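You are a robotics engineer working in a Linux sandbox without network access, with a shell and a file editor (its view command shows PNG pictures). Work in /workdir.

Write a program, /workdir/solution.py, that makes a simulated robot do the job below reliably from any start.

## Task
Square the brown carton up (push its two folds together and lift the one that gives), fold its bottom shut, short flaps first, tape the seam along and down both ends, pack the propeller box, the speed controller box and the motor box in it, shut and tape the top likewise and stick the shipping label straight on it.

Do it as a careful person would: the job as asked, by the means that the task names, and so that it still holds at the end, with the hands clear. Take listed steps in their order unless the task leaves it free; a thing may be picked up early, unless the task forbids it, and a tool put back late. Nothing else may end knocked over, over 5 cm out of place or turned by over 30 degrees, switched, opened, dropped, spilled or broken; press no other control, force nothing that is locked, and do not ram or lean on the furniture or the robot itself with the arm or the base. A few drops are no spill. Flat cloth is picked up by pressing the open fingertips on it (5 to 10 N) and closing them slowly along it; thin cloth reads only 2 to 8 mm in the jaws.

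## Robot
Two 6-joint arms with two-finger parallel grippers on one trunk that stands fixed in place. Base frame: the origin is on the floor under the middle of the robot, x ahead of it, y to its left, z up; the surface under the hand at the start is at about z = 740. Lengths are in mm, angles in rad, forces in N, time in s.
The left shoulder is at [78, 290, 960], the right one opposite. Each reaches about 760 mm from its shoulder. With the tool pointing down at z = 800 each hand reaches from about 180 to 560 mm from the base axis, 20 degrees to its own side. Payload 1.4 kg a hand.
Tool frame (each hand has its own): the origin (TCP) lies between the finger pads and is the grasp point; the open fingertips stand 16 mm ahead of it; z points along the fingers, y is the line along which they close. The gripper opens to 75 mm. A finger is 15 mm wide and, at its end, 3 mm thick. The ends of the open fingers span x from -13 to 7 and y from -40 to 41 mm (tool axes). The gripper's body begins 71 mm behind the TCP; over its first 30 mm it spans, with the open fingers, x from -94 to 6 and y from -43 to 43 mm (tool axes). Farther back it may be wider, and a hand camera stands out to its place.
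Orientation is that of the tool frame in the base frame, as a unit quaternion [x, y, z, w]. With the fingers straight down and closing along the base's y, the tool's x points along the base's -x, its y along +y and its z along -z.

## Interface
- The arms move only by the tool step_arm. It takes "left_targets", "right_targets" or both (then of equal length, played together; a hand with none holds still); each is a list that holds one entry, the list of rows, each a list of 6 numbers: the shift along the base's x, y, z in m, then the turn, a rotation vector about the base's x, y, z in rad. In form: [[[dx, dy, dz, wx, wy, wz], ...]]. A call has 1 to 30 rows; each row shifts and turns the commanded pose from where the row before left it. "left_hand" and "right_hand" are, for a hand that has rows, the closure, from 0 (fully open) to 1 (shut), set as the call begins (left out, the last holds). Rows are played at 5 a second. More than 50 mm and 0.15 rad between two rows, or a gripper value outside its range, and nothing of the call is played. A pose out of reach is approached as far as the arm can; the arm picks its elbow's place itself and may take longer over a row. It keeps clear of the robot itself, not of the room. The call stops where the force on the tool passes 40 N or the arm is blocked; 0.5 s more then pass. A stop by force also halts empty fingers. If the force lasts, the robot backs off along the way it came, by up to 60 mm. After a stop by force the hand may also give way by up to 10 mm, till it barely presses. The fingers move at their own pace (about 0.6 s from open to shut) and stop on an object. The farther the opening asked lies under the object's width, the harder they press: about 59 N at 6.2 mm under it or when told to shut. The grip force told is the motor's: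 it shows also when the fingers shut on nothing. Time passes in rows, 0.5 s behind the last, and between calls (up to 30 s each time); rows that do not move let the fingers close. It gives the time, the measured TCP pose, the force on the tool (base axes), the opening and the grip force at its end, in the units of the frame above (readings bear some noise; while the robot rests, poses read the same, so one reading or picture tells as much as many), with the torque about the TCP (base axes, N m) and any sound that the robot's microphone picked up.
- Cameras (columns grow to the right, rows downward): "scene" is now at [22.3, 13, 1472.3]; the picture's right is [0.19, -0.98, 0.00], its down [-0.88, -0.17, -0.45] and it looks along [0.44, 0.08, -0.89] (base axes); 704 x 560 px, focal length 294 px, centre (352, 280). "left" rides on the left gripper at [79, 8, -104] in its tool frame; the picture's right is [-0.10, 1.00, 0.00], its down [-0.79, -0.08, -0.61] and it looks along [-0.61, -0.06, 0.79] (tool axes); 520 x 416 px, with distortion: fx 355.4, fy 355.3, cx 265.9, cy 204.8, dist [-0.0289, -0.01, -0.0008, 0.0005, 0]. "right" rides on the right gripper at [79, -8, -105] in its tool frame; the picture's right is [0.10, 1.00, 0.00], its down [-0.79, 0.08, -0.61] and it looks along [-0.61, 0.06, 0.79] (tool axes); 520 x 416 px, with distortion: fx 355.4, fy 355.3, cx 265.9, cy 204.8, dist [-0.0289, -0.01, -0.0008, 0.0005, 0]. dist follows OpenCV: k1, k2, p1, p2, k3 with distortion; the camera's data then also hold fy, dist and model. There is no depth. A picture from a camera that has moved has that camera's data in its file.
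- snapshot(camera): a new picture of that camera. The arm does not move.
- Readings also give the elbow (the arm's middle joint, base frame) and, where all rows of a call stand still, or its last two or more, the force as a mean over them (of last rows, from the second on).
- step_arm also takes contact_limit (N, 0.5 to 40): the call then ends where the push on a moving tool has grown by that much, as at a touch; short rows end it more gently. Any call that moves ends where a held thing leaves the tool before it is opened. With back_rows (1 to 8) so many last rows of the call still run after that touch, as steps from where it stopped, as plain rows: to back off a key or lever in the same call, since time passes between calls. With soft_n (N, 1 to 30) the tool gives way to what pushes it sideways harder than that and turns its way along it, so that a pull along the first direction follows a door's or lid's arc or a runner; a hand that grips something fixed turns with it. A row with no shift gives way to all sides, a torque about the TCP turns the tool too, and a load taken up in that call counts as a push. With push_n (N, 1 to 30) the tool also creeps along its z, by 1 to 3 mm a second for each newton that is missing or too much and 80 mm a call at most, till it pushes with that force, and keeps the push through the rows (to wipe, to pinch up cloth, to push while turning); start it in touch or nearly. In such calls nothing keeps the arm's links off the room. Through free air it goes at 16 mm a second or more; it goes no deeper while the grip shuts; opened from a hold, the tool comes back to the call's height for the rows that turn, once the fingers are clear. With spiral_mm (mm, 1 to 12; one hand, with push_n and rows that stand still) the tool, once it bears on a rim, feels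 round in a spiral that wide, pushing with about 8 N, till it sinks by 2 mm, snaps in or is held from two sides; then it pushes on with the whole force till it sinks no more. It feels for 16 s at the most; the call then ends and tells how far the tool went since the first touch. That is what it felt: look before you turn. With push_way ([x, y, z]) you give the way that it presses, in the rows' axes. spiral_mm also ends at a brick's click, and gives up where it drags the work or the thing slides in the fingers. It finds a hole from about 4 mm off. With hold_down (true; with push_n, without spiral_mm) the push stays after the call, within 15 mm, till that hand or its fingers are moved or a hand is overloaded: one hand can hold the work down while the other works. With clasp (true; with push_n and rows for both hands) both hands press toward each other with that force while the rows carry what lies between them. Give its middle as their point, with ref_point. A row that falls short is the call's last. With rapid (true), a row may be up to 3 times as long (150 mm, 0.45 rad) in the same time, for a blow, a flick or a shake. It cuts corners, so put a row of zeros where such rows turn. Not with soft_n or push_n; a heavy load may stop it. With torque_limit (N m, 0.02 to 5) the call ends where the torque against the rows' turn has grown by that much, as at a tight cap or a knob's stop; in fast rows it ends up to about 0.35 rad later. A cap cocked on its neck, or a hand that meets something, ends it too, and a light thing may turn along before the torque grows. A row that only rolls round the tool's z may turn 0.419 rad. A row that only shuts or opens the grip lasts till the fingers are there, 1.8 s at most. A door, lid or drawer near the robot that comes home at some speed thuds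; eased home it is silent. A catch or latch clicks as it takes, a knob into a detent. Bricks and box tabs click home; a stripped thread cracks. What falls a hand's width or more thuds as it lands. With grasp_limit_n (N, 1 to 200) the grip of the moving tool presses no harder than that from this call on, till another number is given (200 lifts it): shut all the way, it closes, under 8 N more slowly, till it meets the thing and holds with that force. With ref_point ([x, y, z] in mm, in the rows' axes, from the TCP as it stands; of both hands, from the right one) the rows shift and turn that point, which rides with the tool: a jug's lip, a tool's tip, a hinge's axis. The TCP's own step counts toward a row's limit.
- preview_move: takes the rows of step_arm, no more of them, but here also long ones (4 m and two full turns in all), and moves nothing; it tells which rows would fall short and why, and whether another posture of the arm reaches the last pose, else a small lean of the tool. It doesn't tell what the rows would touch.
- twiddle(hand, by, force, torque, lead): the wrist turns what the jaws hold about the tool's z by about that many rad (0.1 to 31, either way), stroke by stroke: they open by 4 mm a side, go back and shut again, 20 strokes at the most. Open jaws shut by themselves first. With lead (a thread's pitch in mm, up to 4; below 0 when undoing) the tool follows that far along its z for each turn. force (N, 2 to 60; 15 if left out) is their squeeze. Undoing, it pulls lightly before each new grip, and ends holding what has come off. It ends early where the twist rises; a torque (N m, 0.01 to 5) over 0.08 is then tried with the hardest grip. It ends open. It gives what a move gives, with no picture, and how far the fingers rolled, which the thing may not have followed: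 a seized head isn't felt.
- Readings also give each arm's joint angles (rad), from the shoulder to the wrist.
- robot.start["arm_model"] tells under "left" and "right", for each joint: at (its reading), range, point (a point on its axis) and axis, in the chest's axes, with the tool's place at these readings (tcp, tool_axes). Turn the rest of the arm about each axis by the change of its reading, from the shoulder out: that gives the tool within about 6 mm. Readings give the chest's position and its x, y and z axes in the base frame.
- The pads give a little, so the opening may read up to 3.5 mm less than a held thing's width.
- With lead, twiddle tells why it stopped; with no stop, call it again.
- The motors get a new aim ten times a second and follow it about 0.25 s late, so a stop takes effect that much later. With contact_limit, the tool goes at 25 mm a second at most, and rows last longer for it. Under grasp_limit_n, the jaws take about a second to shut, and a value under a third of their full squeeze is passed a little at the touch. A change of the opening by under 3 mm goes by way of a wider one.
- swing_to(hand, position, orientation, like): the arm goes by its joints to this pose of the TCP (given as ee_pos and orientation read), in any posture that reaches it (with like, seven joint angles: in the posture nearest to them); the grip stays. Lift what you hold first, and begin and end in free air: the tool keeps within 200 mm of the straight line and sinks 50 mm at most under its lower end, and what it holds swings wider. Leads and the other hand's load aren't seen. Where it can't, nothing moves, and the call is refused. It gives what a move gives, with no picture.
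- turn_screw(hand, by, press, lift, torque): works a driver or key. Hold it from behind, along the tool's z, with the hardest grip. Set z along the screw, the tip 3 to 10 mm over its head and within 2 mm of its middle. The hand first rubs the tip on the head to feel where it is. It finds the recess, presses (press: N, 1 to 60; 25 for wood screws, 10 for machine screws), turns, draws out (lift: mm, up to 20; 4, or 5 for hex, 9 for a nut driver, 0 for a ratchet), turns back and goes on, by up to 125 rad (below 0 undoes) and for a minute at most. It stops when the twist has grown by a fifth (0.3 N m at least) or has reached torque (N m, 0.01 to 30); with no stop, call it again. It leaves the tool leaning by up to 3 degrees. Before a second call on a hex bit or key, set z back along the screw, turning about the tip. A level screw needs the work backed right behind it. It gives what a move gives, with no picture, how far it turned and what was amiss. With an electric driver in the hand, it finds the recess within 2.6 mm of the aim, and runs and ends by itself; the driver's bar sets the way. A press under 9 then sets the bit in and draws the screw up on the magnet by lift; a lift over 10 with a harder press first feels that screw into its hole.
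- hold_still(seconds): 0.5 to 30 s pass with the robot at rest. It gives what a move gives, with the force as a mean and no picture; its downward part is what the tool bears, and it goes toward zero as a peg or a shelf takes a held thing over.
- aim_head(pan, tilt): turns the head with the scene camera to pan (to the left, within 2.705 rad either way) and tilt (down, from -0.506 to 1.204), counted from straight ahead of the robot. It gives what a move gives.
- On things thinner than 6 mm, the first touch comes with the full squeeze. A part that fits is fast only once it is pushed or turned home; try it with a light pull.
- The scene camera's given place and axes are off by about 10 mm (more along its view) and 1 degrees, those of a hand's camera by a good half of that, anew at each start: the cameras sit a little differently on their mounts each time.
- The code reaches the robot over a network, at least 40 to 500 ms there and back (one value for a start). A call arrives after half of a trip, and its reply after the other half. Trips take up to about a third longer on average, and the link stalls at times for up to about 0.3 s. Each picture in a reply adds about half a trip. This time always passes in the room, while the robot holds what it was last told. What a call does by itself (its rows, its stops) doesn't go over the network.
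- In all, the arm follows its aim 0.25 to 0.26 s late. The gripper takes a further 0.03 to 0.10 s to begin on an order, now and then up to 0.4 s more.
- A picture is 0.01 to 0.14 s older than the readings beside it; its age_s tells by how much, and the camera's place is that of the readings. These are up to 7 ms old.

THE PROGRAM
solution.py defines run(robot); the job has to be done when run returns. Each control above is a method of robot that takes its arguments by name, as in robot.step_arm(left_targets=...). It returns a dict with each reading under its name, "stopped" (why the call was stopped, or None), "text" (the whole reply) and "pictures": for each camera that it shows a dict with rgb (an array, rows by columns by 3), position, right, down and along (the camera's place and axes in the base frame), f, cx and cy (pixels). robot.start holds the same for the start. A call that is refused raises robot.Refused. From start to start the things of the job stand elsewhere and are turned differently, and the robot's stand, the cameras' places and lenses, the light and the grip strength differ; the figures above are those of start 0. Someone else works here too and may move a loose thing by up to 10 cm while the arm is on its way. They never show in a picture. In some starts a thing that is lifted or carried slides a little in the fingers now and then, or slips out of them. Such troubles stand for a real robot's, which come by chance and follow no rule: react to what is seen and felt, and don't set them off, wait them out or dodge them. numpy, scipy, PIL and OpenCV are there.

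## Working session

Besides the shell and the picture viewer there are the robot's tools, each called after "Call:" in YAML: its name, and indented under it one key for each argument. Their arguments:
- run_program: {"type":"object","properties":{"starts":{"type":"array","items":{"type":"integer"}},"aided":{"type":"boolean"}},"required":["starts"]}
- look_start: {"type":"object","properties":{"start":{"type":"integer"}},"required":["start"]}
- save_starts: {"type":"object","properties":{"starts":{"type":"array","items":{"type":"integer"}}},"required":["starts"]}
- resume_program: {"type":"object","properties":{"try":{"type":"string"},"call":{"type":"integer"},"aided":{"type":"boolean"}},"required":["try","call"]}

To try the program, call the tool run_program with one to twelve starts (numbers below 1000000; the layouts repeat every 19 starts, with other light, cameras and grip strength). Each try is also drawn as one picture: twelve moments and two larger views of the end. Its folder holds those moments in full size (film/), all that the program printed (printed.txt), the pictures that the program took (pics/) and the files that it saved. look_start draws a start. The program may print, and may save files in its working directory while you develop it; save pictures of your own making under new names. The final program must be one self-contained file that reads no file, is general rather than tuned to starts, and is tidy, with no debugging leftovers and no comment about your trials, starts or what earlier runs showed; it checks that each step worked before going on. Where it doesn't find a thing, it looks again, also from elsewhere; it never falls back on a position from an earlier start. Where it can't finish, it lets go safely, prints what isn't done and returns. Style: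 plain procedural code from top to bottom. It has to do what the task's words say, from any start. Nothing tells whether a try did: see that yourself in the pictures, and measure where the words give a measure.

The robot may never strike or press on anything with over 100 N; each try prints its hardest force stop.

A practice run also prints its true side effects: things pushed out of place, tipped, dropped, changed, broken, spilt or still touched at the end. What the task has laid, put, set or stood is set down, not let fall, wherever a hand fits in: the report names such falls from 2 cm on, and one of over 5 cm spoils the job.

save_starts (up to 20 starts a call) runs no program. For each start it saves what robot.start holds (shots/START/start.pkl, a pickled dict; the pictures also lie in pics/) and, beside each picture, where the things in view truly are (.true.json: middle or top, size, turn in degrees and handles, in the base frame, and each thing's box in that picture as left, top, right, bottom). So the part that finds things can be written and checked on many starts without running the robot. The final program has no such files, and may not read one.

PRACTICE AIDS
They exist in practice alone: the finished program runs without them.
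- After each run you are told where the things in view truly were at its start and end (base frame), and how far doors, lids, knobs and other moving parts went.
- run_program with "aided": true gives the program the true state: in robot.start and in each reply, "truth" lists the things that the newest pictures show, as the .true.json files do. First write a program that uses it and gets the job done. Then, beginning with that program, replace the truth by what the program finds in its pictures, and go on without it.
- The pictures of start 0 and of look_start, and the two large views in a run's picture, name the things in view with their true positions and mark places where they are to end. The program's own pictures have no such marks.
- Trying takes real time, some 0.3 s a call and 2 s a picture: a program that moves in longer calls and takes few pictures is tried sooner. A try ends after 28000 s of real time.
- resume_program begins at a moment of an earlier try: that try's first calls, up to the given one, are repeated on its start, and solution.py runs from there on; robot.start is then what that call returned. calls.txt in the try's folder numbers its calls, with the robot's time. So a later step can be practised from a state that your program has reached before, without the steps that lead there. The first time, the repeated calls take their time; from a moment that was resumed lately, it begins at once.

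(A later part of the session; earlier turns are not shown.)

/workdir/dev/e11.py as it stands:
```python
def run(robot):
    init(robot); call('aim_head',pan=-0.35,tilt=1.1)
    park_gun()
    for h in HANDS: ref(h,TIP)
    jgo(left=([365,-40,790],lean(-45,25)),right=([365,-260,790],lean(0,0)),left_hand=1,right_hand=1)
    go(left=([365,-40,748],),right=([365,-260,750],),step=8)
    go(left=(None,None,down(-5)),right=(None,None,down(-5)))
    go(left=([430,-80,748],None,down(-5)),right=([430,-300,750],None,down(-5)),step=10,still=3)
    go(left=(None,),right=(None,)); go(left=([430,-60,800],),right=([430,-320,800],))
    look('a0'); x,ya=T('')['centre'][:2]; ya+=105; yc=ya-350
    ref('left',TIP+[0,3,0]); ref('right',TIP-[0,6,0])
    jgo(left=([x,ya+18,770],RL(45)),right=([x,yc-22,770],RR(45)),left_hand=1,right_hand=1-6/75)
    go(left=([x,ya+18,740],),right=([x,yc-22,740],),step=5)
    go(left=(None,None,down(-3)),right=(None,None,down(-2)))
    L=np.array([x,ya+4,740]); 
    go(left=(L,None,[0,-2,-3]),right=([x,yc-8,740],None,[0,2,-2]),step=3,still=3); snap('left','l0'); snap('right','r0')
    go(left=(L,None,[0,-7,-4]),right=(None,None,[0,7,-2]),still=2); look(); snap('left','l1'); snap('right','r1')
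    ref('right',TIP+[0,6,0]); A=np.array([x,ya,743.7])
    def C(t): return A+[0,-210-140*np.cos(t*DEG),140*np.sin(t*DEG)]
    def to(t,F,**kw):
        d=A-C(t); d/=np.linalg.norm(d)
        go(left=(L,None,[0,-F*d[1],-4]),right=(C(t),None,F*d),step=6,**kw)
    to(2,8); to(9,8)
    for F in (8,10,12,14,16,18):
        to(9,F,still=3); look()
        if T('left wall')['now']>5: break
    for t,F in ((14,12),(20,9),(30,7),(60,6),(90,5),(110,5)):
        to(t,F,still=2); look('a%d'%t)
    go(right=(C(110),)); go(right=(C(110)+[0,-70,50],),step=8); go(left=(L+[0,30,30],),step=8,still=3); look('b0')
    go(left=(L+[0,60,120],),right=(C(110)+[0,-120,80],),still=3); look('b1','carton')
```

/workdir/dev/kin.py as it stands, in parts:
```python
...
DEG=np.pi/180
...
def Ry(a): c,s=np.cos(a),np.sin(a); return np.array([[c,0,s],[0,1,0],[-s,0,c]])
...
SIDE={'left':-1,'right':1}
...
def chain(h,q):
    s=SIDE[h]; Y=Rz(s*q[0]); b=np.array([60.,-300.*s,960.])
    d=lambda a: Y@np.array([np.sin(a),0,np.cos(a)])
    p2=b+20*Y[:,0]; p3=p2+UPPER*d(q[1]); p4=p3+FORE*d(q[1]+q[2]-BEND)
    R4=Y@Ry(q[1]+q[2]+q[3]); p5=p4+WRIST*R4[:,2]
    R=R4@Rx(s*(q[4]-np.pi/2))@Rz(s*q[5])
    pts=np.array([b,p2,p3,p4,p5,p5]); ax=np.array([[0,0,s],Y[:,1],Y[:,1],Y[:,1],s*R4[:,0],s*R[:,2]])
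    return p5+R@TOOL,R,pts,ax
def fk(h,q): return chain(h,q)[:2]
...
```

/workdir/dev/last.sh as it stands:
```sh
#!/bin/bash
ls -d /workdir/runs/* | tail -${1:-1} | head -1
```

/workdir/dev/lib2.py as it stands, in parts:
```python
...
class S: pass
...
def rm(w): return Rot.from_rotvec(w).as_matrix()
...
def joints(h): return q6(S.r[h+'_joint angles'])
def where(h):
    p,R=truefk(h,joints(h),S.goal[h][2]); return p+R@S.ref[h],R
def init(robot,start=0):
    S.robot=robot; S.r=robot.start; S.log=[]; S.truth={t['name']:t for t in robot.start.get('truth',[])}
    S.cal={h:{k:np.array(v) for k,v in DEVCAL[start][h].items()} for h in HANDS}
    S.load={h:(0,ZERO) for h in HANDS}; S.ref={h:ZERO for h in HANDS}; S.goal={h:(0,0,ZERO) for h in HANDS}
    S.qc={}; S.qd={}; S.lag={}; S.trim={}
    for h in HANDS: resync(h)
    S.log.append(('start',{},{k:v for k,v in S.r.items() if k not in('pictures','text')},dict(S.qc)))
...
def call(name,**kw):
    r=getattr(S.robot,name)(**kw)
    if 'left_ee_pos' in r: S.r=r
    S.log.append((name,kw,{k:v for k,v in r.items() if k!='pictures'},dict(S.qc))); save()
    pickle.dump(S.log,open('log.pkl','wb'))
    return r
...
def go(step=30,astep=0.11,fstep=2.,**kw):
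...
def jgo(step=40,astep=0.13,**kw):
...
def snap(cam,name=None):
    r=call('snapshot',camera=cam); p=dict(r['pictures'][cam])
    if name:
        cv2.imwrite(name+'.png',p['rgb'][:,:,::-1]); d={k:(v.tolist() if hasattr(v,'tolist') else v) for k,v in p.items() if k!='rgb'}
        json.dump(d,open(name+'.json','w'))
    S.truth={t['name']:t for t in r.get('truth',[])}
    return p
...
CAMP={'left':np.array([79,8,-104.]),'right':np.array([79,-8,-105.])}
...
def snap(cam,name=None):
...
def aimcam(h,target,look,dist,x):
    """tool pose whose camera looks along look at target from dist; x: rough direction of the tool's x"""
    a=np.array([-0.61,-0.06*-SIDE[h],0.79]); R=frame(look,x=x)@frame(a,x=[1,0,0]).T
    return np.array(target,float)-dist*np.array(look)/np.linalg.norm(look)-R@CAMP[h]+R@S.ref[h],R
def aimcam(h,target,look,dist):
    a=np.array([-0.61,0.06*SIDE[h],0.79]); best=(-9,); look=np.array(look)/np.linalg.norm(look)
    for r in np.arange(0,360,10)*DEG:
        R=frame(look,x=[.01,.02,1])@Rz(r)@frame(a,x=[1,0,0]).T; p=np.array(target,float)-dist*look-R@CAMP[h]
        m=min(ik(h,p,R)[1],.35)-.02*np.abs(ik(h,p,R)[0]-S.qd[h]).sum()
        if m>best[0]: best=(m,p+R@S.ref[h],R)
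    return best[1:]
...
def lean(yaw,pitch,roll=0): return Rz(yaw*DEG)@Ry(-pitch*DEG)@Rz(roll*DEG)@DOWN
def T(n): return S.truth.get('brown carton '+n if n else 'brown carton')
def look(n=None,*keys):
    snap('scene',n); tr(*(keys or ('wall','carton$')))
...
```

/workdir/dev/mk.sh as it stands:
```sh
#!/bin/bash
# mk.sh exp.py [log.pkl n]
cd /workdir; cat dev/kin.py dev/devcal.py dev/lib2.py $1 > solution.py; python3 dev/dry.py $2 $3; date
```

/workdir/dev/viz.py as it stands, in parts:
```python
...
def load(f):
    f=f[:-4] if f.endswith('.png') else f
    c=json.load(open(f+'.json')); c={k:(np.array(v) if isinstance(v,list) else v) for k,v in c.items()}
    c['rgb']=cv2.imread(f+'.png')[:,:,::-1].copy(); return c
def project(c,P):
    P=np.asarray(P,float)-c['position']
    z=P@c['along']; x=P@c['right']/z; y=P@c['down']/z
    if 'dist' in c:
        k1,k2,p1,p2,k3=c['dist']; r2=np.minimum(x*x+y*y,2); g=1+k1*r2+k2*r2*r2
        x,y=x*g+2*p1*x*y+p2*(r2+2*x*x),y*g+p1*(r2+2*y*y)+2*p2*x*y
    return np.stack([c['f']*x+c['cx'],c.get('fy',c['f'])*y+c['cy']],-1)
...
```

```bash
cd /workdir; cat runs/019_start0/out.txt | cut -c1-150 | head -60
```

```text
  2     5  r [ 340. -466.  860.] e [ 0.3 -3.5  0.7] [-0.9 -0.3 -0.2] push [-0.   0.8  0. ] w53 
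  3     8  r [ 340. -466.  785.] e [-2.1 -3.3 -1.1] [-0.6  0.3  0.2] push [0.4 1.1 1.2] w53 
  4    10 grip r [ 340. -466.  785.] e [-1.9 -2.4 -1.1] [-0.4  0.3  0.7] push [0.3 0.8 0.9] w22 
  5    14  r [ 290. -640.  783.] e [-2.1 -1.9  3.7] [-0.2  0.2  0.5] push [ 0.8  0.2 -0.7] w22 
  6    17 grip r [ 290. -640.  783.] e [-2.8 -2.2  4.4] [-0.1  0.1  0.4] push [ 1.   0.4 -0.6] w53 
  7    19  r [ 290. -640.  880.] e [-3.8 -0.3 -0.4] [0.2 0.6 0.3] push [0.8 0.4 0.6] w53 
  9    23  l [365. -40. 790.] e [-1.2  2.5 -2.7] [ 0.4 -0.1 -0.2] push [-0.4  0.3  1. ] w0 
  9    23  r [ 365. -260.  790.] e [-2.4  2.1 -2.3] [0.2 0.3 0.4] push [ 0.2 -0.9  1.8] w0 
 10    26  l [365. -40. 748.] e [-0.8  2.1  6.5] [ 0.4 -0.1 -0.2] push [ 1.2 -1.5 -4. ] w0 
 10    26  r [ 365. -260.  750.] e [-1.4  2.6  1.3] [ 0.2 -0.1 -0.3] push [ 0.1 -0.9 -0.5] w0 
 11    27  l [365. -40. 748.] e [-1.6  1.6  5.8] [ 0.4 -0.1 -0.3] push [ 1.3 -1.1 -8.6] w0 
 11    27  r [ 365. -260.  750.] e [-1.4  2.1  1.3] [ 0.2 -0.  -0.4] push [ 0.1 -0.6 -5.7] w0 
 12    30  l [430. -80. 748.] e [-57.4  37.1   3.7] [ 8.7 11.6 -1.1] push [  8.1  -5.3 -16.5] w0 
 12    30  r [ 430. -300.  750.] e [-30.8  13.    2.2] [3.2 6.6 0.3] push [ 2.9 -2.1 -6.6] w0 
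 13    32  l [430. -80. 748.] e [-23.5  14.6   7.4] [ 3.2  5.3 -0.9] push [ 4.9 -4.4 -8.1] w0 
 13    32  r [ 430. -300.  750.] e [-14.5   2.4   2.3] [0.9 3.6 0.3] push [ 2.  -0.3 -1.9] w0 
 14    34  l [430. -60. 800.] e [-3.  -0.2 -1. ] [-0.2  0.6 -0.6] push [0.2 0.1 0. ] w0 
 14    34  r [ 430. -320.  800.] e [1.2 0.8 3.1] [ 0.5 -0.2  0.3] push [ 0.1  0.  -1.5] w0 
    T: back wall=178.0; brown carton [383.0, -90.0, 742.0] y-92.0 t0; left wall=2.0
 16    38  l [383.  33. 770.] e [  5.2 -21.7  12.1] [-4.1 -4.8 -3.3] push [-1.3  8.9  2.1] w0 
 16    38  r [ 383. -357.  770.] e [ 0.2 -1.5  1.4] [-0.2 -0.2 -0. ] push [-0.   0.7 -0.8] w6 
 17    40  l [383.  33. 740.] e [  6.1 -26.   43.3] [-7.7 -3.9 -3.7] push [ 0.8  4.2 -6. ] w0 
 17    40  r [ 383. -357.  740.] e [ 5.  -3.3 -0.3] [-0.4 -1.3  0.1] push [-0.5  0.8 -0.6] w6 
 18    42  l [383.  33. 740.] e [  5.7 -26.2  43.6] [-7.8 -3.9 -3.8] push [ 1.  4. -9.] w0 
 18    42  r [ 383. -357.  740.] e [ 5.3 -3.3 -0.1] [-0.3 -1.4  0.1] push [-0.6  0.8 -2.7] w6 
 19    44  l [383.  19. 740.] e [  7.3 -16.6  39. ] [-5.4 -3.  -2.3] push [ 1.1 -1.5 -8.6] w0 
 19    44  r [ 383. -343.  740.] e [2.  3.3 0.3] [-0.1 -0.3 -0. ] push [-0.4  0.  -0.2] w6 
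 22    47  l [383.  19. 740.] e [  8.8 -19.2  40.8] [-5.6 -2.6 -1.5] push [ 1.  -5.6 -8.7] w0 
 22    47  r [ 383. -343.  740.] e [-3.  21.7 10.3] [ 4.1  1.8 -1. ] push [-0.5  0.7 -0.6] w6 
    T: back wall=178.0; brown carton [383.0, -76.0, 742.0] y-92.0 t0; left wall=2.0; right wall=2.0
 26    51  l [383.  19. 740.] e [  9.  -19.6  41.1] [-5.7 -2.3 -1.3] push [ 1.  -6.5 -8.7] w0 
 26    51  r [ 383. -335.  749.] e [-8.  28.7 20.2] [ 6.5  4.  -1.7] push [ 0.2  0.8 -1.1] w6 
 27    53  l [383.  19. 740.] e [  8.7 -20.5  41.3] [-5.7 -2.2 -1.3] push [ 1.  -6.  -8.4] w0 
 27    53  r [ 383. -333.  766.] e [-9.9 30.1 13.2] [ 6.9  4.7 -1.7] push [ 0.3  0.2 -0.4] w6 
 28    55  l [383.  19. 740.] e [  8.7 -20.5  41.3] [-5.7 -2.2 -1.3] push [ 1.  -6.  -8.4] w0 
 28    55  r [ 383. -333.  766.] e [-10.2  30.2  13.5] [ 6.9  4.8 -1.7] push [ 0.4  0.2 -0.5] w6 
    T: back wall=178.0; brown carton [383.0, -75.0, 742.0] y-92.0 t0; left wall=2.0; right wall=2.0
 30    57  l [383.  19. 740.] e [  9.5 -21.1  41.8] [-5.8 -2.  -0.9] push [ 0.8 -7.7 -8.2] w0 
 30    57  r [ 383. -333.  766.] e [-12.   36.2  16.5] [ 8.1  5.9 -2.3] push [ 0.3  0.4 -0.3] w6 
    T: back wall=178.0; brown carton [383.0, -75.0, 742.0] y-92.0 t0; left wall=2.0; right wall=2.0
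 32    60  l [383.  19. 740.] e [  9.9 -22.4  42.4] [-5.9 -1.9 -0.6] push [ 0.6 -9.  -7.7] w0 
 32    60  r [ 383. -333.  766.] e [-12.6  43.5  21.7] [ 9.7  6.7 -2.5] push [ 0.3 -0.3 -0.1] w6 
    T: back wall=178.0; brown carton [383.0, -75.0, 742.0] y-92.0 t0; left wall=2.0; right wall=2.0
 34    62  l [383.  19. 740.] e [ -1.7 -40.   18.8] [-6.8 -1.8 -3.7] push [-0.   0.9  0.1] w0 
 34    62  r [ 383. -333.  766.] e [-14.   49.1  26.9] [11.1  7.5 -2.7] push [ 0.5  0.1 -0.4] w6 
    T: back wall=178.0; brown carton [383.0, -75.0, 742.0] y-92.0 t0; left wall=2.0; right wall=2.0
 36    65  l [383.  19. 740.] e [ -1.2 -43.4  22.2] [-8.1 -2.4 -4.3] push [-0.4 -0.1 -0.3] w0 
 36    65  r [ 383. -333.  766.] e [-15.4  55.   31.2] [12.7  8.5 -3.5] push [ 0.2  0.7 -0.8] w6 
    T: back wall=178.0; brown carton [383.0, -75.0, 742.0] y-92.0 t0; left wall=2.0; right wall=2.0
 38    68  l [383.  19. 740.] e [ -2.5 -49.   25.4] [-9.3 -3.1 -5.2] push [-0.7  0.3  0.2] w0 
 38    68  r [ 383. -333.  766.] e [-16.2  60.5  35.7] [13.8  9.3 -3.5] push [ 0.6  0.4 -0.5] w6 
    T: back wall=178.0; brown carton [383.0, -75.0, 742.0] y-92.0 t0; left wall=2.0; right wall=2.0
 40    71  l [383.  19. 740.] e [  2.9 -38.4  16.7] [-6.2 -3.1 -3.4] push [-0.7  2.8  0.5] w0 
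 40    71  r [ 383. -331.  778.] e [-19.8  47.7  21.6] [10.   9.1 -1.9] push [ 2.1 -2.6  0.5] w6 
    T: back wall=178.0; brown carton [383.0, -75.0, 742.0] y-92.0 t0; left wall=2.0; right wall=2.0
 42    74  l [383.  19. 740.] e [  4.2 -30.6  10.9] [-4.2 -2.6 -2.3] push [-0.6  3.4  0.9] w0 
 42    74  r [ 383. -327.  792.] e [-15.2  35.9  14.6] [ 7.3  6.7 -1.1] push [ 1.7 -2.4  0.7] w6 
    T: back wall=178.0; brown carton [383.0, -75.0, 742.0] y-92.0 t0; left wall=2.0; right wall=2.0
 44    77  l [383.  19. 740.] e [  4.5 -27.    9.7] [-3.8 -2.2 -1.9] push [-0.5  3.7 -0.1] w0 
 44    77  r [ 383. -316.  814.] e [-9.4 25.5 10.9] [ 6.1  4.3 -1.4] push [ 0.4  0.3 -1.5] w6 
```

View /workdir/runs/019_start0/film.png

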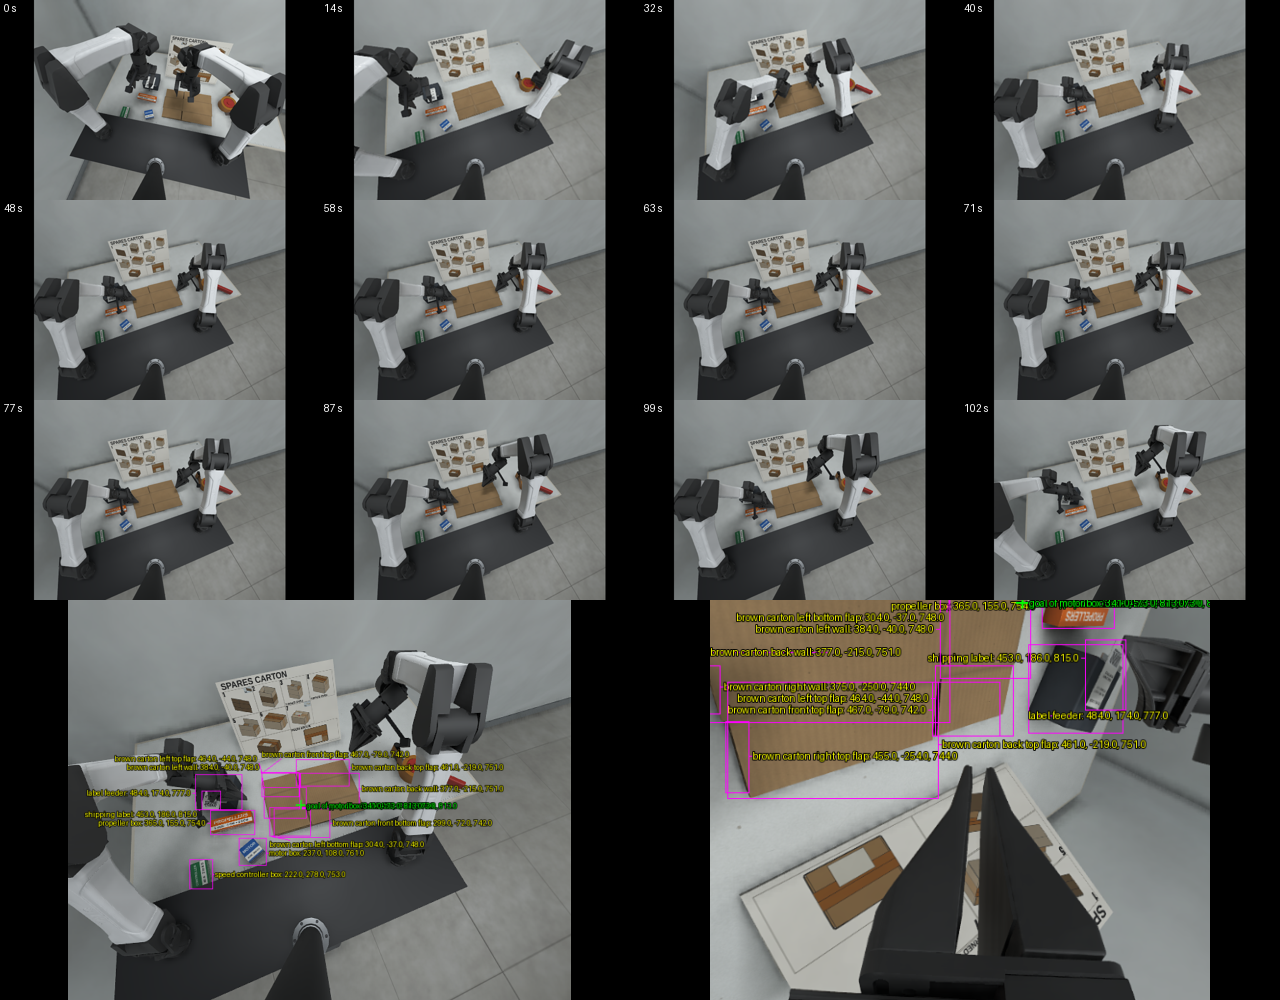

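```bash
cd /workdir
python3 - <<'E'
s=open('dev/e11.py').read()
a=s.index("    jgo(left=([365,-40,790]"); b=s.index("    look('a0')")
s=s[:a]+'''    jgo(left=([355,45,800],lean(0,25)),right=([365,-345,800],lean(0,0)),left_hand=1,right_hand=1)
    go(left=([355,45,739],),right=([365,-345,739],),step=7,still=2)
    go(left=([355,28,740],None,[0,-2,-1]),right=([365,-328,740],None,[0,2,-1]),step=4,still=3)
    go(left=([425,-37,740],None,[.8,-2.8,-1]),right=([435,-393,740],None,[.8,1.4,-1]),step=8,still=3)
    go(left=([425,-25,745],),right=([435,-405,745],)); go(left=([420,-20,800],),right=([430,-410,800],))
'''+s[b:]
s=s.replace("    for t,F in ((14,12)","    if T('left wall')['now']<5: return\n    for t,F in ((14,12)")
open('dev/e11.py','w').write(s)
E
dev/mk.sh dev/e11.py
```

```text
time 58.8
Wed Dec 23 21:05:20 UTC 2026
```

Call:
run_program:
  starts: [0]
  aided: true

```text
start 0: the program ran to its end; ended at 71 s after 39 calls; force stops 1, the hardest at 40 N; side effects: none; picture: runs/020_start0/film.png
truly, at the start (base frame, mm): brown carton middle [365.0, -80.0, 742.0], turned -90.0 degrees; propeller box middle [365.0, 155.0, 754.0], turned -93.0 degrees; brown carton inside top [323.0, -80.0, 813.0], turned -90.0 degrees; speed controller box middle [222.0, 278.0, 753.0], turned 2.0 degrees; motor box middle [237.0, 108.0, 761.0], turned -65.0 degrees; shipping label middle [468.0, 150.0, 815.0], turned -90.0 degrees; brown carton left bottom flap middle [285.0, -45.0, 748.0], turned to 0.0 degrees (shut 90.0, open 0.0); brown carton left wall middle [365.0, -45.0, 748.0], turned to 2.0 degrees (shut 90.0, open 0.0); brown carton front bottom flap middle [281.0, -80.0, 742.0], turned to 0.0 degrees (shut 90.0, open 0.0); brown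 carton left top flap middle [445.0, -45.0, 748.0], turned to 0.0 degrees (shut 90.0, open 0.0); brown carton front top flap middle [449.0, -80.0, 742.0], turned to 0.0 degrees (shut 90.0, open 0.0); brown carton back bottom flap middle [281.0, -220.0, 751.0], turned to 0.0 degrees (shut 90.0, open 0.0); brown carton back wall middle [365.0, -220.0, 751.0], turned to 178.0 degrees (shut 90.0, open 0.0); brown carton back top flap middle [449.0, -220.0, 751.0], turned to 0.0 degrees (shut 90.0, open 0.0); label feeder middle [501.0, 150.0, 777.0], turned -90.0 degrees; carton leaflet middle [699.0, -150.0, 873.0], turned -90.0 degrees
truly, at the end (base frame, mm): brown carton middle [382.0, -109.0, 742.0], turned -97.0 degrees; propeller box middle [365.0, 155.0, 754.0], turned -93.0 degrees; brown carton inside top [341.0, -104.0, 813.0], turned -97.0 degrees; speed controller box middle [222.0, 278.0, 753.0], turned 2.0 degrees; motor box middle [237.0, 108.0, 761.0], turned -65.0 degrees; shipping label middle [468.0, 150.0, 815.0], turned -90.0 degrees; brown carton left wall middle [387.0, -74.0, 748.0], turned to 2.0 degrees (shut 90.0, open 0.0); brown carton left bottom flap middle [308.0, -64.0, 748.0], turned to -0.1 degrees (shut 90.0, open 0.0); brown carton right wall middle [360.0, -283.0, 744.0], turned to 2.0 degrees (shut 90.0, open 0.0); brown carton front bottom flap middle [299.0, -98.0, 742.0], turned to 0.1 degrees (shut 90.0, open 0.0); brown carton back wall middle [364.0, -248.0, 751.0], turned to 178.0 degrees (shut 90.0, open 0.0); brown carton right top flap middle [439.0, -293.0, 744.0], turned to -0.0 degrees (shut 90.0, open 0.0); brown carton left top flap middle [466.0, -85.0, 748.0], turned to -0.0 degrees (shut 90.0, open 0.0); brown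 carton back top flap middle [447.0, -259.0, 750.0], turned to 0.1 degrees (shut 90.0, open 0.0); brown carton right bottom flap middle [280.0, -272.0, 744.0], turned to -0.0 degrees (shut 90.0, open 0.0); brown carton front top flap middle [465.0, -120.0, 742.0], turned to 0.1 degrees (shut 90.0, open 0.0)
truly, parts that move: brown carton left bottom flap turns from 90 (shut) to 0 (open) degrees: 0 at the start, -0.1 to 0 on the way, -0.1 at the end; brown carton left wall turns from 90 (shut) to 0 (open) degrees: 2 at the start, 2 to 2 on the way, 2 at the end; brown carton front bottom flap turns from 90 (shut) to 0 (open) degrees: 0 at the start, 0 to 0.1 on the way, 0.1 at the end; brown carton left top flap turns from 90 (shut) to 0 (open) degrees: 0 at the start, 0 to 0 on the way, -0 at the end; brown carton front top flap turns from 90 (shut) to 0 (open) degrees: 0 at the start, 0 to 0.1 on the way, 0.1 at the end; brown carton back bottom flap turns from 90 (shut) to 0 (open) degrees: 0 at the start, 0 to 0 on the way, 0 at the end; brown carton back wall turns from 90 (shut) to 0 (open) degrees: 178 at the start, 178 to 178 on the way, 178 at the end; brown carton back top flap turns from 90 (shut) to 0 (open) degrees: 0 at the start, 0 to 0.1 on the way, 0.1 at the end
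```

```bash
cd /workdir; cat $(dev/last.sh)/out.txt | cut -c1-150 | tail -n +7
```

```text
  9    23  l [355.  45. 800.] e [-1.8  2.4 -3. ] [0.1 0.1 0.4] push [-0.5  0.2  1.5] w0 
  9    23  r [ 365. -345.  800.] e [-1.1  0.3 -3.1] [-0.1  0.3  0.4] push [-0.1 -0.3  1.8] w0 
 10    26  l [355.  45. 739.] e [-1.4  1.8  5.6] [0.3 0.  0.4] push [ 1.5 -0.9 -4.5] w0 
 10    26  r [ 365. -345.  739.] e [-0.8  0.7  0.9] [-0.1  0.3 -0.3] push [ 0.1 -0.4 -0.9] w0 
 11    29  l [355.  28. 740.] e [-0.9 14.4  4.8] [3.5 0.3 0.3] push [ 1.5 -4.9 -6.5] w0 
 11    29  r [ 365. -328.  740.] e [-0.1 -5.   0. ] [-0.9 -0.1 -0.4] push [ 0.   3.4 -0.6] w0 
 12    33  l [425. -37. 740.] e [-26.8  25.1   6. ] [ 6.4  5.6 -2. ] push [ 6.1 -6.6 -9.3] w0 
 12    33  r [ 435. -393.  740.] e [ 2.4 10.8  0.3] [ 2.4 -0.3  0.7] push [ 0.5 -0.6 -1.4] w0 
 13    34  l [425. -25. 745.] e [-19.4   7.9   1.4] [ 3.3  3.2 -1.8] push [ 4.6 -1.1 -5.5] w0 
 13    34  r [ 435. -405.  745.] e [-2.6 -0.1 -1.2] [0.1 0.7 0.5] push [ 0.3 -0.   0.3] w0 
 14    36  l [420. -20. 800.] e [ 0.3 -1.4  0.8] [-0.2  0.  -0.9] push [-0.   0.1 -0.1] w0 
 14    36  r [ 430. -410.  800.] e [ 1.2 -2.3  2.6] [-0.3 -0.1  0.3] push [ 0.2  0.4 -1.1] w0 
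    T: back wall=178.0; brown carton [383.0, -126.0, 742.0] y-98.0 t0; left wall=2.0
 16    40  l [383.  -3. 770.] e [-0.2 -0.6 -0.5] [ 0.2 -0.6 -0.2] push [-0.1  1.   1. ] w0 
 16    40  r [ 383. -393.  770.] e [-0.  -0.9  1.9] [-0.3 -0.2  0.1] push [-0.   0.3 -0.3] w6 
 17    42  l [383.  -3. 740.] e [-1.4 -2.8 30.8] [-1.7  0.  -0.7] push [ 2.4 -3.5 -5.4] w0 
 17    42  r [ 383. -393.  740.] e [ 3.8 -2.1  0.5] [-0.4 -1.3  0.2] push [-0.6  0.4 -0.3] w6 
 18    44  l [383.  -3. 740.] e [-1.6 -2.5 30.4] [-1.6  0.1 -0.7] push [ 2.4 -3.5 -8.3] w0 
 18    44  r [ 383. -393.  740.] e [ 4.  -2.  -0.3] [-0.2 -1.2  0.2] push [-0.5  0.3 -2.2] w6 
 19    46  l [383. -17. 740.] e [ 1.2  6.1 29.3] [1.  2.6 2.5] push [ 2.8 -9.1 -9.4] w0 
 19    46  r [ 383. -379.  740.] e [ 2.8 -0.3  0.1] [-0.2 -0.8 -0.4] push [-0.6  2.1 -2. ] w6 
 22    50  l [383. -17. 740.] e [  5.  -16.3  13.9] [-2.8 -0.4  0.1] push [-0.  -2.9 -3.8] w0 stopped in row 5 (left hand): the force on the tool pass
 22    50  r [ 383. -379.  740.] e [-1.8 21.9 10.6] [ 3.9  1.9 -1.2] push [-0.6  0.9 -0.6] w6 stopped in row 5 (left hand): the force on the tool pass
    T: back wall=178.0; brown carton [382.0, -109.0, 742.0] y-97.0 t0; left wall=2.0; right wall=2.0
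 26    54  l [383. -17. 740.] e [ -2.7 -15.6   8.9] [-2.4 -1.4 -1.7] push [ 0.1 -1.6 -1.9] w0 
 26    54  r [ 383. -371.  749.] e [-4.3 21.6 12.5] [ 4.1  3.1 -0.1] push [0.8 0.5 1.1] w6 
 27    55  l [383. -17. 740.] e [ -2.6 -15.9   9.3] [-2.5 -1.5 -1.8] push [ 0.1 -1.5 -2. ] w0 
 27    55  r [ 383. -369.  766.] e [-9.3 25.3  8. ] [ 5.2  4.5 -0.2] push [ 1.4 -0.1  1.2] w6 
 28    57  l [383. -17. 740.] e [ -2.5 -16.2   9.6] [-2.6 -1.5 -1.8] push [ 0.1 -1.5 -2.1] w0 
 28    57  r [ 383. -369.  766.] e [-9.2 25.2  8.7] [ 5.1  4.5 -0.2] push [ 1.4 -0.   1.1] w6 
    T: back wall=178.0; brown carton [382.0, -109.0, 742.0] y-97.0 t0; left wall=2.0; right wall=2.0
 30    60  l [383. -17. 740.] e [ -4.3 -17.9   9.1] [-3.  -1.7 -2.2] push [-0.1 -2.3 -1.6] w0 
 30    60  r [ 383. -369.  766.] e [-6.9 31.7 12.9] [ 6.8  4.5 -1. ] push [0.5 0.3 0.8] w6 
    T: back wall=178.0; brown carton [382.0, -109.0, 742.0] y-97.0 t0; left wall=2.0; right wall=2.0
 32    62  l [383. -17. 740.] e [ -4.3 -20.2   9.5] [-3.2 -2.4 -2.6] push [-0.3 -2.9 -0.8] w0 
 32    62  r [ 383. -369.  766.] e [-7.7 40.8 18.4] [ 8.8  5.6 -2. ] push [-0.  -0.   0.6] w6 
    T: back wall=178.0; brown carton [382.0, -109.0, 742.0] y-97.0 t0; left wall=2.0; right wall=2.0
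 34    65  l [383. -17. 740.] e [ -5.1 -25.1  11.5] [-3.9 -3.1 -3.2] push [-0.5 -2.5  0.2] w0 
 34    65  r [ 383. -369.  766.] e [-8.1 45.6 24.4] [10.2  6.5 -2.5] push [ 0.1  0.8 -0.2] w6 
    T: back wall=178.0; brown carton [382.0, -109.0, 742.0] y-97.0 t0; left wall=2.0; right wall=2.0
 36    68  l [383. -17. 740.] e [ -9.1 -28.3  13.3] [-4.6 -2.8 -4. ] push [-0.  -3.2  0.4] w0 
 36    68  r [ 383. -369.  766.] e [-8.5 51.4 29.6] [11.7  7.4 -3. ] push [ 0.   1.  -0.5] w6 
    T: back wall=178.0; brown carton [382.0, -109.0, 742.0] y-97.0 t0; left wall=2.0; right wall=2.0
 38    70  l [383. -17. 740.] e [-11.3 -33.4  17.1] [-6.  -3.2 -5.1] push [-0.  -3.5  0.4] w0 
 38    70  r [ 383. -369.  766.] e [-8.2 56.7 34.9] [13.1  8.3 -3.6] push [-0.1  1.3 -0.7] w6 
    T: back wall=178.0; brown carton [382.0, -109.0, 742.0] y-97.0 t0; left wall=2.0; right wall=2.0
```

```bash
cd /workdir; cat > dev/e12.py <<'E'
def run(robot):
    init(robot); call('aim_head',pan=0,tilt=1.0)
    k=0
    for w,Rr,p in ((0,lean(0,0,0),[380,-150,900]),(0,lean(0,0,90),[380,-150,900]),(1,lean(0,0,90),[380,-150,900]),(1,lean(0,0,0),[380,-150,900]),(0,lean(0,90,0),[520,-150,1000])):
        c=np.array(p)+Rr@[-15,0,-90]
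        pl,Rl=aimcam('left',c+[0,0,0],[.15,-1,-.15],380)
        a=Rl@np.array([-0.61,-0.06,0.79]); up=Rl@np.array([.79,.08,.61]); Rl2=rm(np.cross(a,up)*-.25)@Rl
        jgo(right=(p,Rr),left=(pl+Rl@CAMP['left']-Rl2@CAMP['left'],Rl2),right_hand=w,left_hand=0,still=4); snap('left','l%d'%k); snap('scene','s%d'%k)
        json.dump([where('right')[0].tolist(),where('right')[1].tolist(),joints('right').tolist(),S.r['right_width']],open('p%d.json'%k,'w')); k+=1
E
dev/mk.sh dev/e12.py
```

```text
time 20.200000000000003
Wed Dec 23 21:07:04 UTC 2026
```

Call:
run_program:
  starts: [0]

```text
start 0: the program ran to its end; ended at 29 s after 16 calls; force stops 0; side effects: none; picture: runs/021_start0/film.png
truly, at the start (base frame, mm): brown carton middle [365.0, -80.0, 742.0], turned -90.0 degrees; propeller box middle [365.0, 155.0, 754.0], turned -93.0 degrees; brown carton inside top [323.0, -80.0, 813.0], turned -90.0 degrees; speed controller box middle [222.0, 278.0, 753.0], turned 2.0 degrees; motor box middle [237.0, 108.0, 761.0], turned -65.0 degrees; shipping label middle [468.0, 150.0, 815.0], turned -90.0 degrees; brown carton left bottom flap middle [285.0, -45.0, 748.0], turned to 0.0 degrees (shut 90.0, open 0.0); brown carton left wall middle [365.0, -45.0, 748.0], turned to 2.0 degrees (shut 90.0, open 0.0); brown carton front bottom flap middle [281.0, -80.0, 742.0], turned to 0.0 degrees (shut 90.0, open 0.0); brown carton left top flap middle [445.0, -45.0, 748.0], turned to 0.0 degrees (shut 90.0, open 0.0); brown carton front top flap middle [449.0, -80.0, 742.0], turned to 0.0 degrees (shut 90.0, open 0.0); brown carton back bottom flap middle [281.0, -220.0, 751.0], turned to 0.0 degrees (shut 90.0, open 0.0); brown carton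 back wall middle [365.0, -220.0, 751.0], turned to 178.0 degrees (shut 90.0, open 0.0); brown carton back top flap middle [449.0, -220.0, 751.0], turned to 0.0 degrees (shut 90.0, open 0.0); label feeder middle [501.0, 150.0, 777.0], turned -90.0 degrees; carton leaflet middle [699.0, -150.0, 873.0], turned -90.0 degrees
truly, at the end (base frame, mm): propeller box middle [365.0, 155.0, 754.0], turned -93.0 degrees; brown carton inside top [323.0, -80.0, 813.0], turned -90.0 degrees; speed controller box middle [222.0, 278.0, 753.0], turned 2.0 degrees; motor box middle [237.0, 108.0, 761.0], turned -65.0 degrees; shipping label middle [468.0, 150.0, 815.0], turned -90.0 degrees; carton leaflet middle [699.0, -150.0, 873.0], turned -90.0 degrees; brown carton back top flap middle [449.0, -220.0, 751.0], turned to 0.0 degrees (shut 90.0, open 0.0); brown carton front top flap middle [449.0, -80.0, 742.0], turned to 0.0 degrees (shut 90.0, open 0.0); brown carton left top flap middle [445.0, -45.0, 748.0], turned to 0.0 degrees (shut 90.0, open 0.0); brown carton back wall middle [365.0, -220.0, 751.0], turned to 178.0 degrees (shut 90.0, open 0.0); brown carton left wall middle [365.0, -45.0, 748.0], turned to 2.0 degrees (shut 90.0, open 0.0); label feeder middle [501.0, 150.0, 777.0], turned -90.0 degrees; brown carton back bottom flap middle [281.0, -220.0, 751.0], turned to 0.0 degrees (shut 90.0, open 0.0); brown carton front bottom flap middle [281.0, -80.0, 742.0], turned to 0.0 degrees (shut 90.0, open 0.0); brown carton left bottom flap middle [285.0, -45.0, 748.0], turned to 0.0 degrees (shut 90.0, open 0.0); red tape gun middle [389.0, -441.0, 769.0], turned 10.0 degrees
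truly, parts that move: brown carton left bottom flap turns from 90 (shut) to 0 (open) degrees: 0 at the start, 0 to 0 on the way, 0 at the end; brown carton left wall turns from 90 (shut) to 0 (open) degrees: 2 at the start, 2 to 2 on the way, 2 at the end; brown carton front bottom flap turns from 90 (shut) to 0 (open) degrees: 0 at the start, 0 to 0 on the way, 0 at the end; brown carton left top flap turns from 90 (shut) to 0 (open) degrees: 0 at the start, 0 to 0 on the way, 0 at the end; brown carton front top flap turns from 90 (shut) to 0 (open) degrees: 0 at the start, 0 to 0 on the way, 0 at the end; brown carton back bottom flap turns from 90 (shut) to 0 (open) degrees: 0 at the start, 0 to 0 on the way, 0 at the end; brown carton back wall turns from 90 (shut) to 0 (open) degrees: 178 at the start, 178 to 178 on the way, 178 at the end; brown carton back top flap turns from 90 (shut) to 0 (open) degrees: 0 at the start, 0 to 0 on the way, 0 at the end
```

```bash
cd /workdir; cat > dev/shape.py <<'E'
def box8(x,y,z): return np.array([[a,b,c] for a in x for b in y for c in z],float)
def tube(a,b,r,n=8):
    a,b=np.array(a,float),np.array(b,float); d=(b-a)/np.linalg.norm(b-a); u=np.cross(d,[.1,.2,1] if abs(d[2])<.9 else [1,0,0]); u/=np.linalg.norm(u)
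    t=np.arange(n)*2*np.pi/n; c=r*(np.cos(t)[:,None]*u+np.sin(t)[:,None]*np.cross(d,u)); return np.vstack([a+c,b+c])
def hand_parts(h,w):
    """convex parts of the hand in the tool frame"""
    P={}; cy=-8*SIDE[h]
    for s in (1,-1):
        o=w/2
        P['tip%+d'%s]=np.vstack([box8((-10,7),(s*o,s*(o+3)),(16,)),box8((-22,7),(s*o,s*(o+12)),(-15,))])
        P['fin%+d'%s]=np.vstack([box8((-22,7),(s*o,s*(o+12)),(-15,)),box8((-55,7),(s*o,s*min(o+28,48)),(-50,)),box8((-94,7),(s*o,s*min(o+28,48)),(-65,))])
    P['rail']=box8((-94,6),(-43,43),(-65,-101))
    P['motor']=tube((-44,0,-101),(-44,0,-195),33)
    P['cam']=np.array([79,cy,-104])+box8((-21,21),(-21,21),(-25,2))@Ry(-37.5*DEG).T
    P['stalk']=tube((-15,cy,-120),(70,cy,-120),10,4)
    return P
def arm_parts(h,q,w):
    p,R,pts,ax=chain(h,q); P={k:p+v@R.T for k,v in hand_parts(h,w).items()}
    P['wrist']=tube(pts[4]-35*ax[4],pts[4]+70*ax[4]*SIDE[h],33); P['j4']=tube(pts[3]-40*ax[3],pts[3]+40*ax[3],36)
    P['fore']=tube(pts[2],pts[3],38); P['upper']=tube(pts[1],pts[2],45)
    return P
E
cat > /tmp/ov.py <<'E'
import sys; sys.path.insert(0,'/workdir/dev')
from kin import *; from viz import *
exec(open('/workdir/dev/shape.py').read())
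D='/workdir/runs/021_start0/'; rows=[]
for k in range(5):
    p,R,q,w=json.load(open(D+'p%d.json'%k)); p,R,q=map(np.array,(p,R,q)); p0,R0=fk('right',q); ims=[]
    for n in 'ls':
        c=load(D+'%s%d.png'%(n,k)); sc=1.5 if n=='l' else 2.4
        im=cv2.resize((255*(c['rgb'][:,:,::-1]/255.)**.6).astype(np.uint8),None,fx=sc,fy=sc,interpolation=cv2.INTER_CUBIC)
        for name,V in arm_parts('right',q,w).items():
            V=(V-p0)@R0@R.T+p
            if ((V-c['position'])@c['along']).min()<30: continue
            cv2.polylines(im,[cv2.convexHull(((project(c,V)+.5)*sc).astype(np.int32))],True,(0,255,0),1)
        if n=='s':
            u,v=(project(c,p+R@[-20,0,-110])*sc).astype(int); im=cv2.getRectSubPix(im,(624,624),(int(u),int(v)))
        else: im=im[:,78:702]
        ims.append(im)
    rows.append(np.vstack(ims))
cv2.imwrite('/tmp/m.png',np.hstack(rows[:3])); cv2.imwrite('/tmp/m2.png',np.hstack(rows[3:]))
E
python3 /tmp/ov.py
```

```text
(no output)
```

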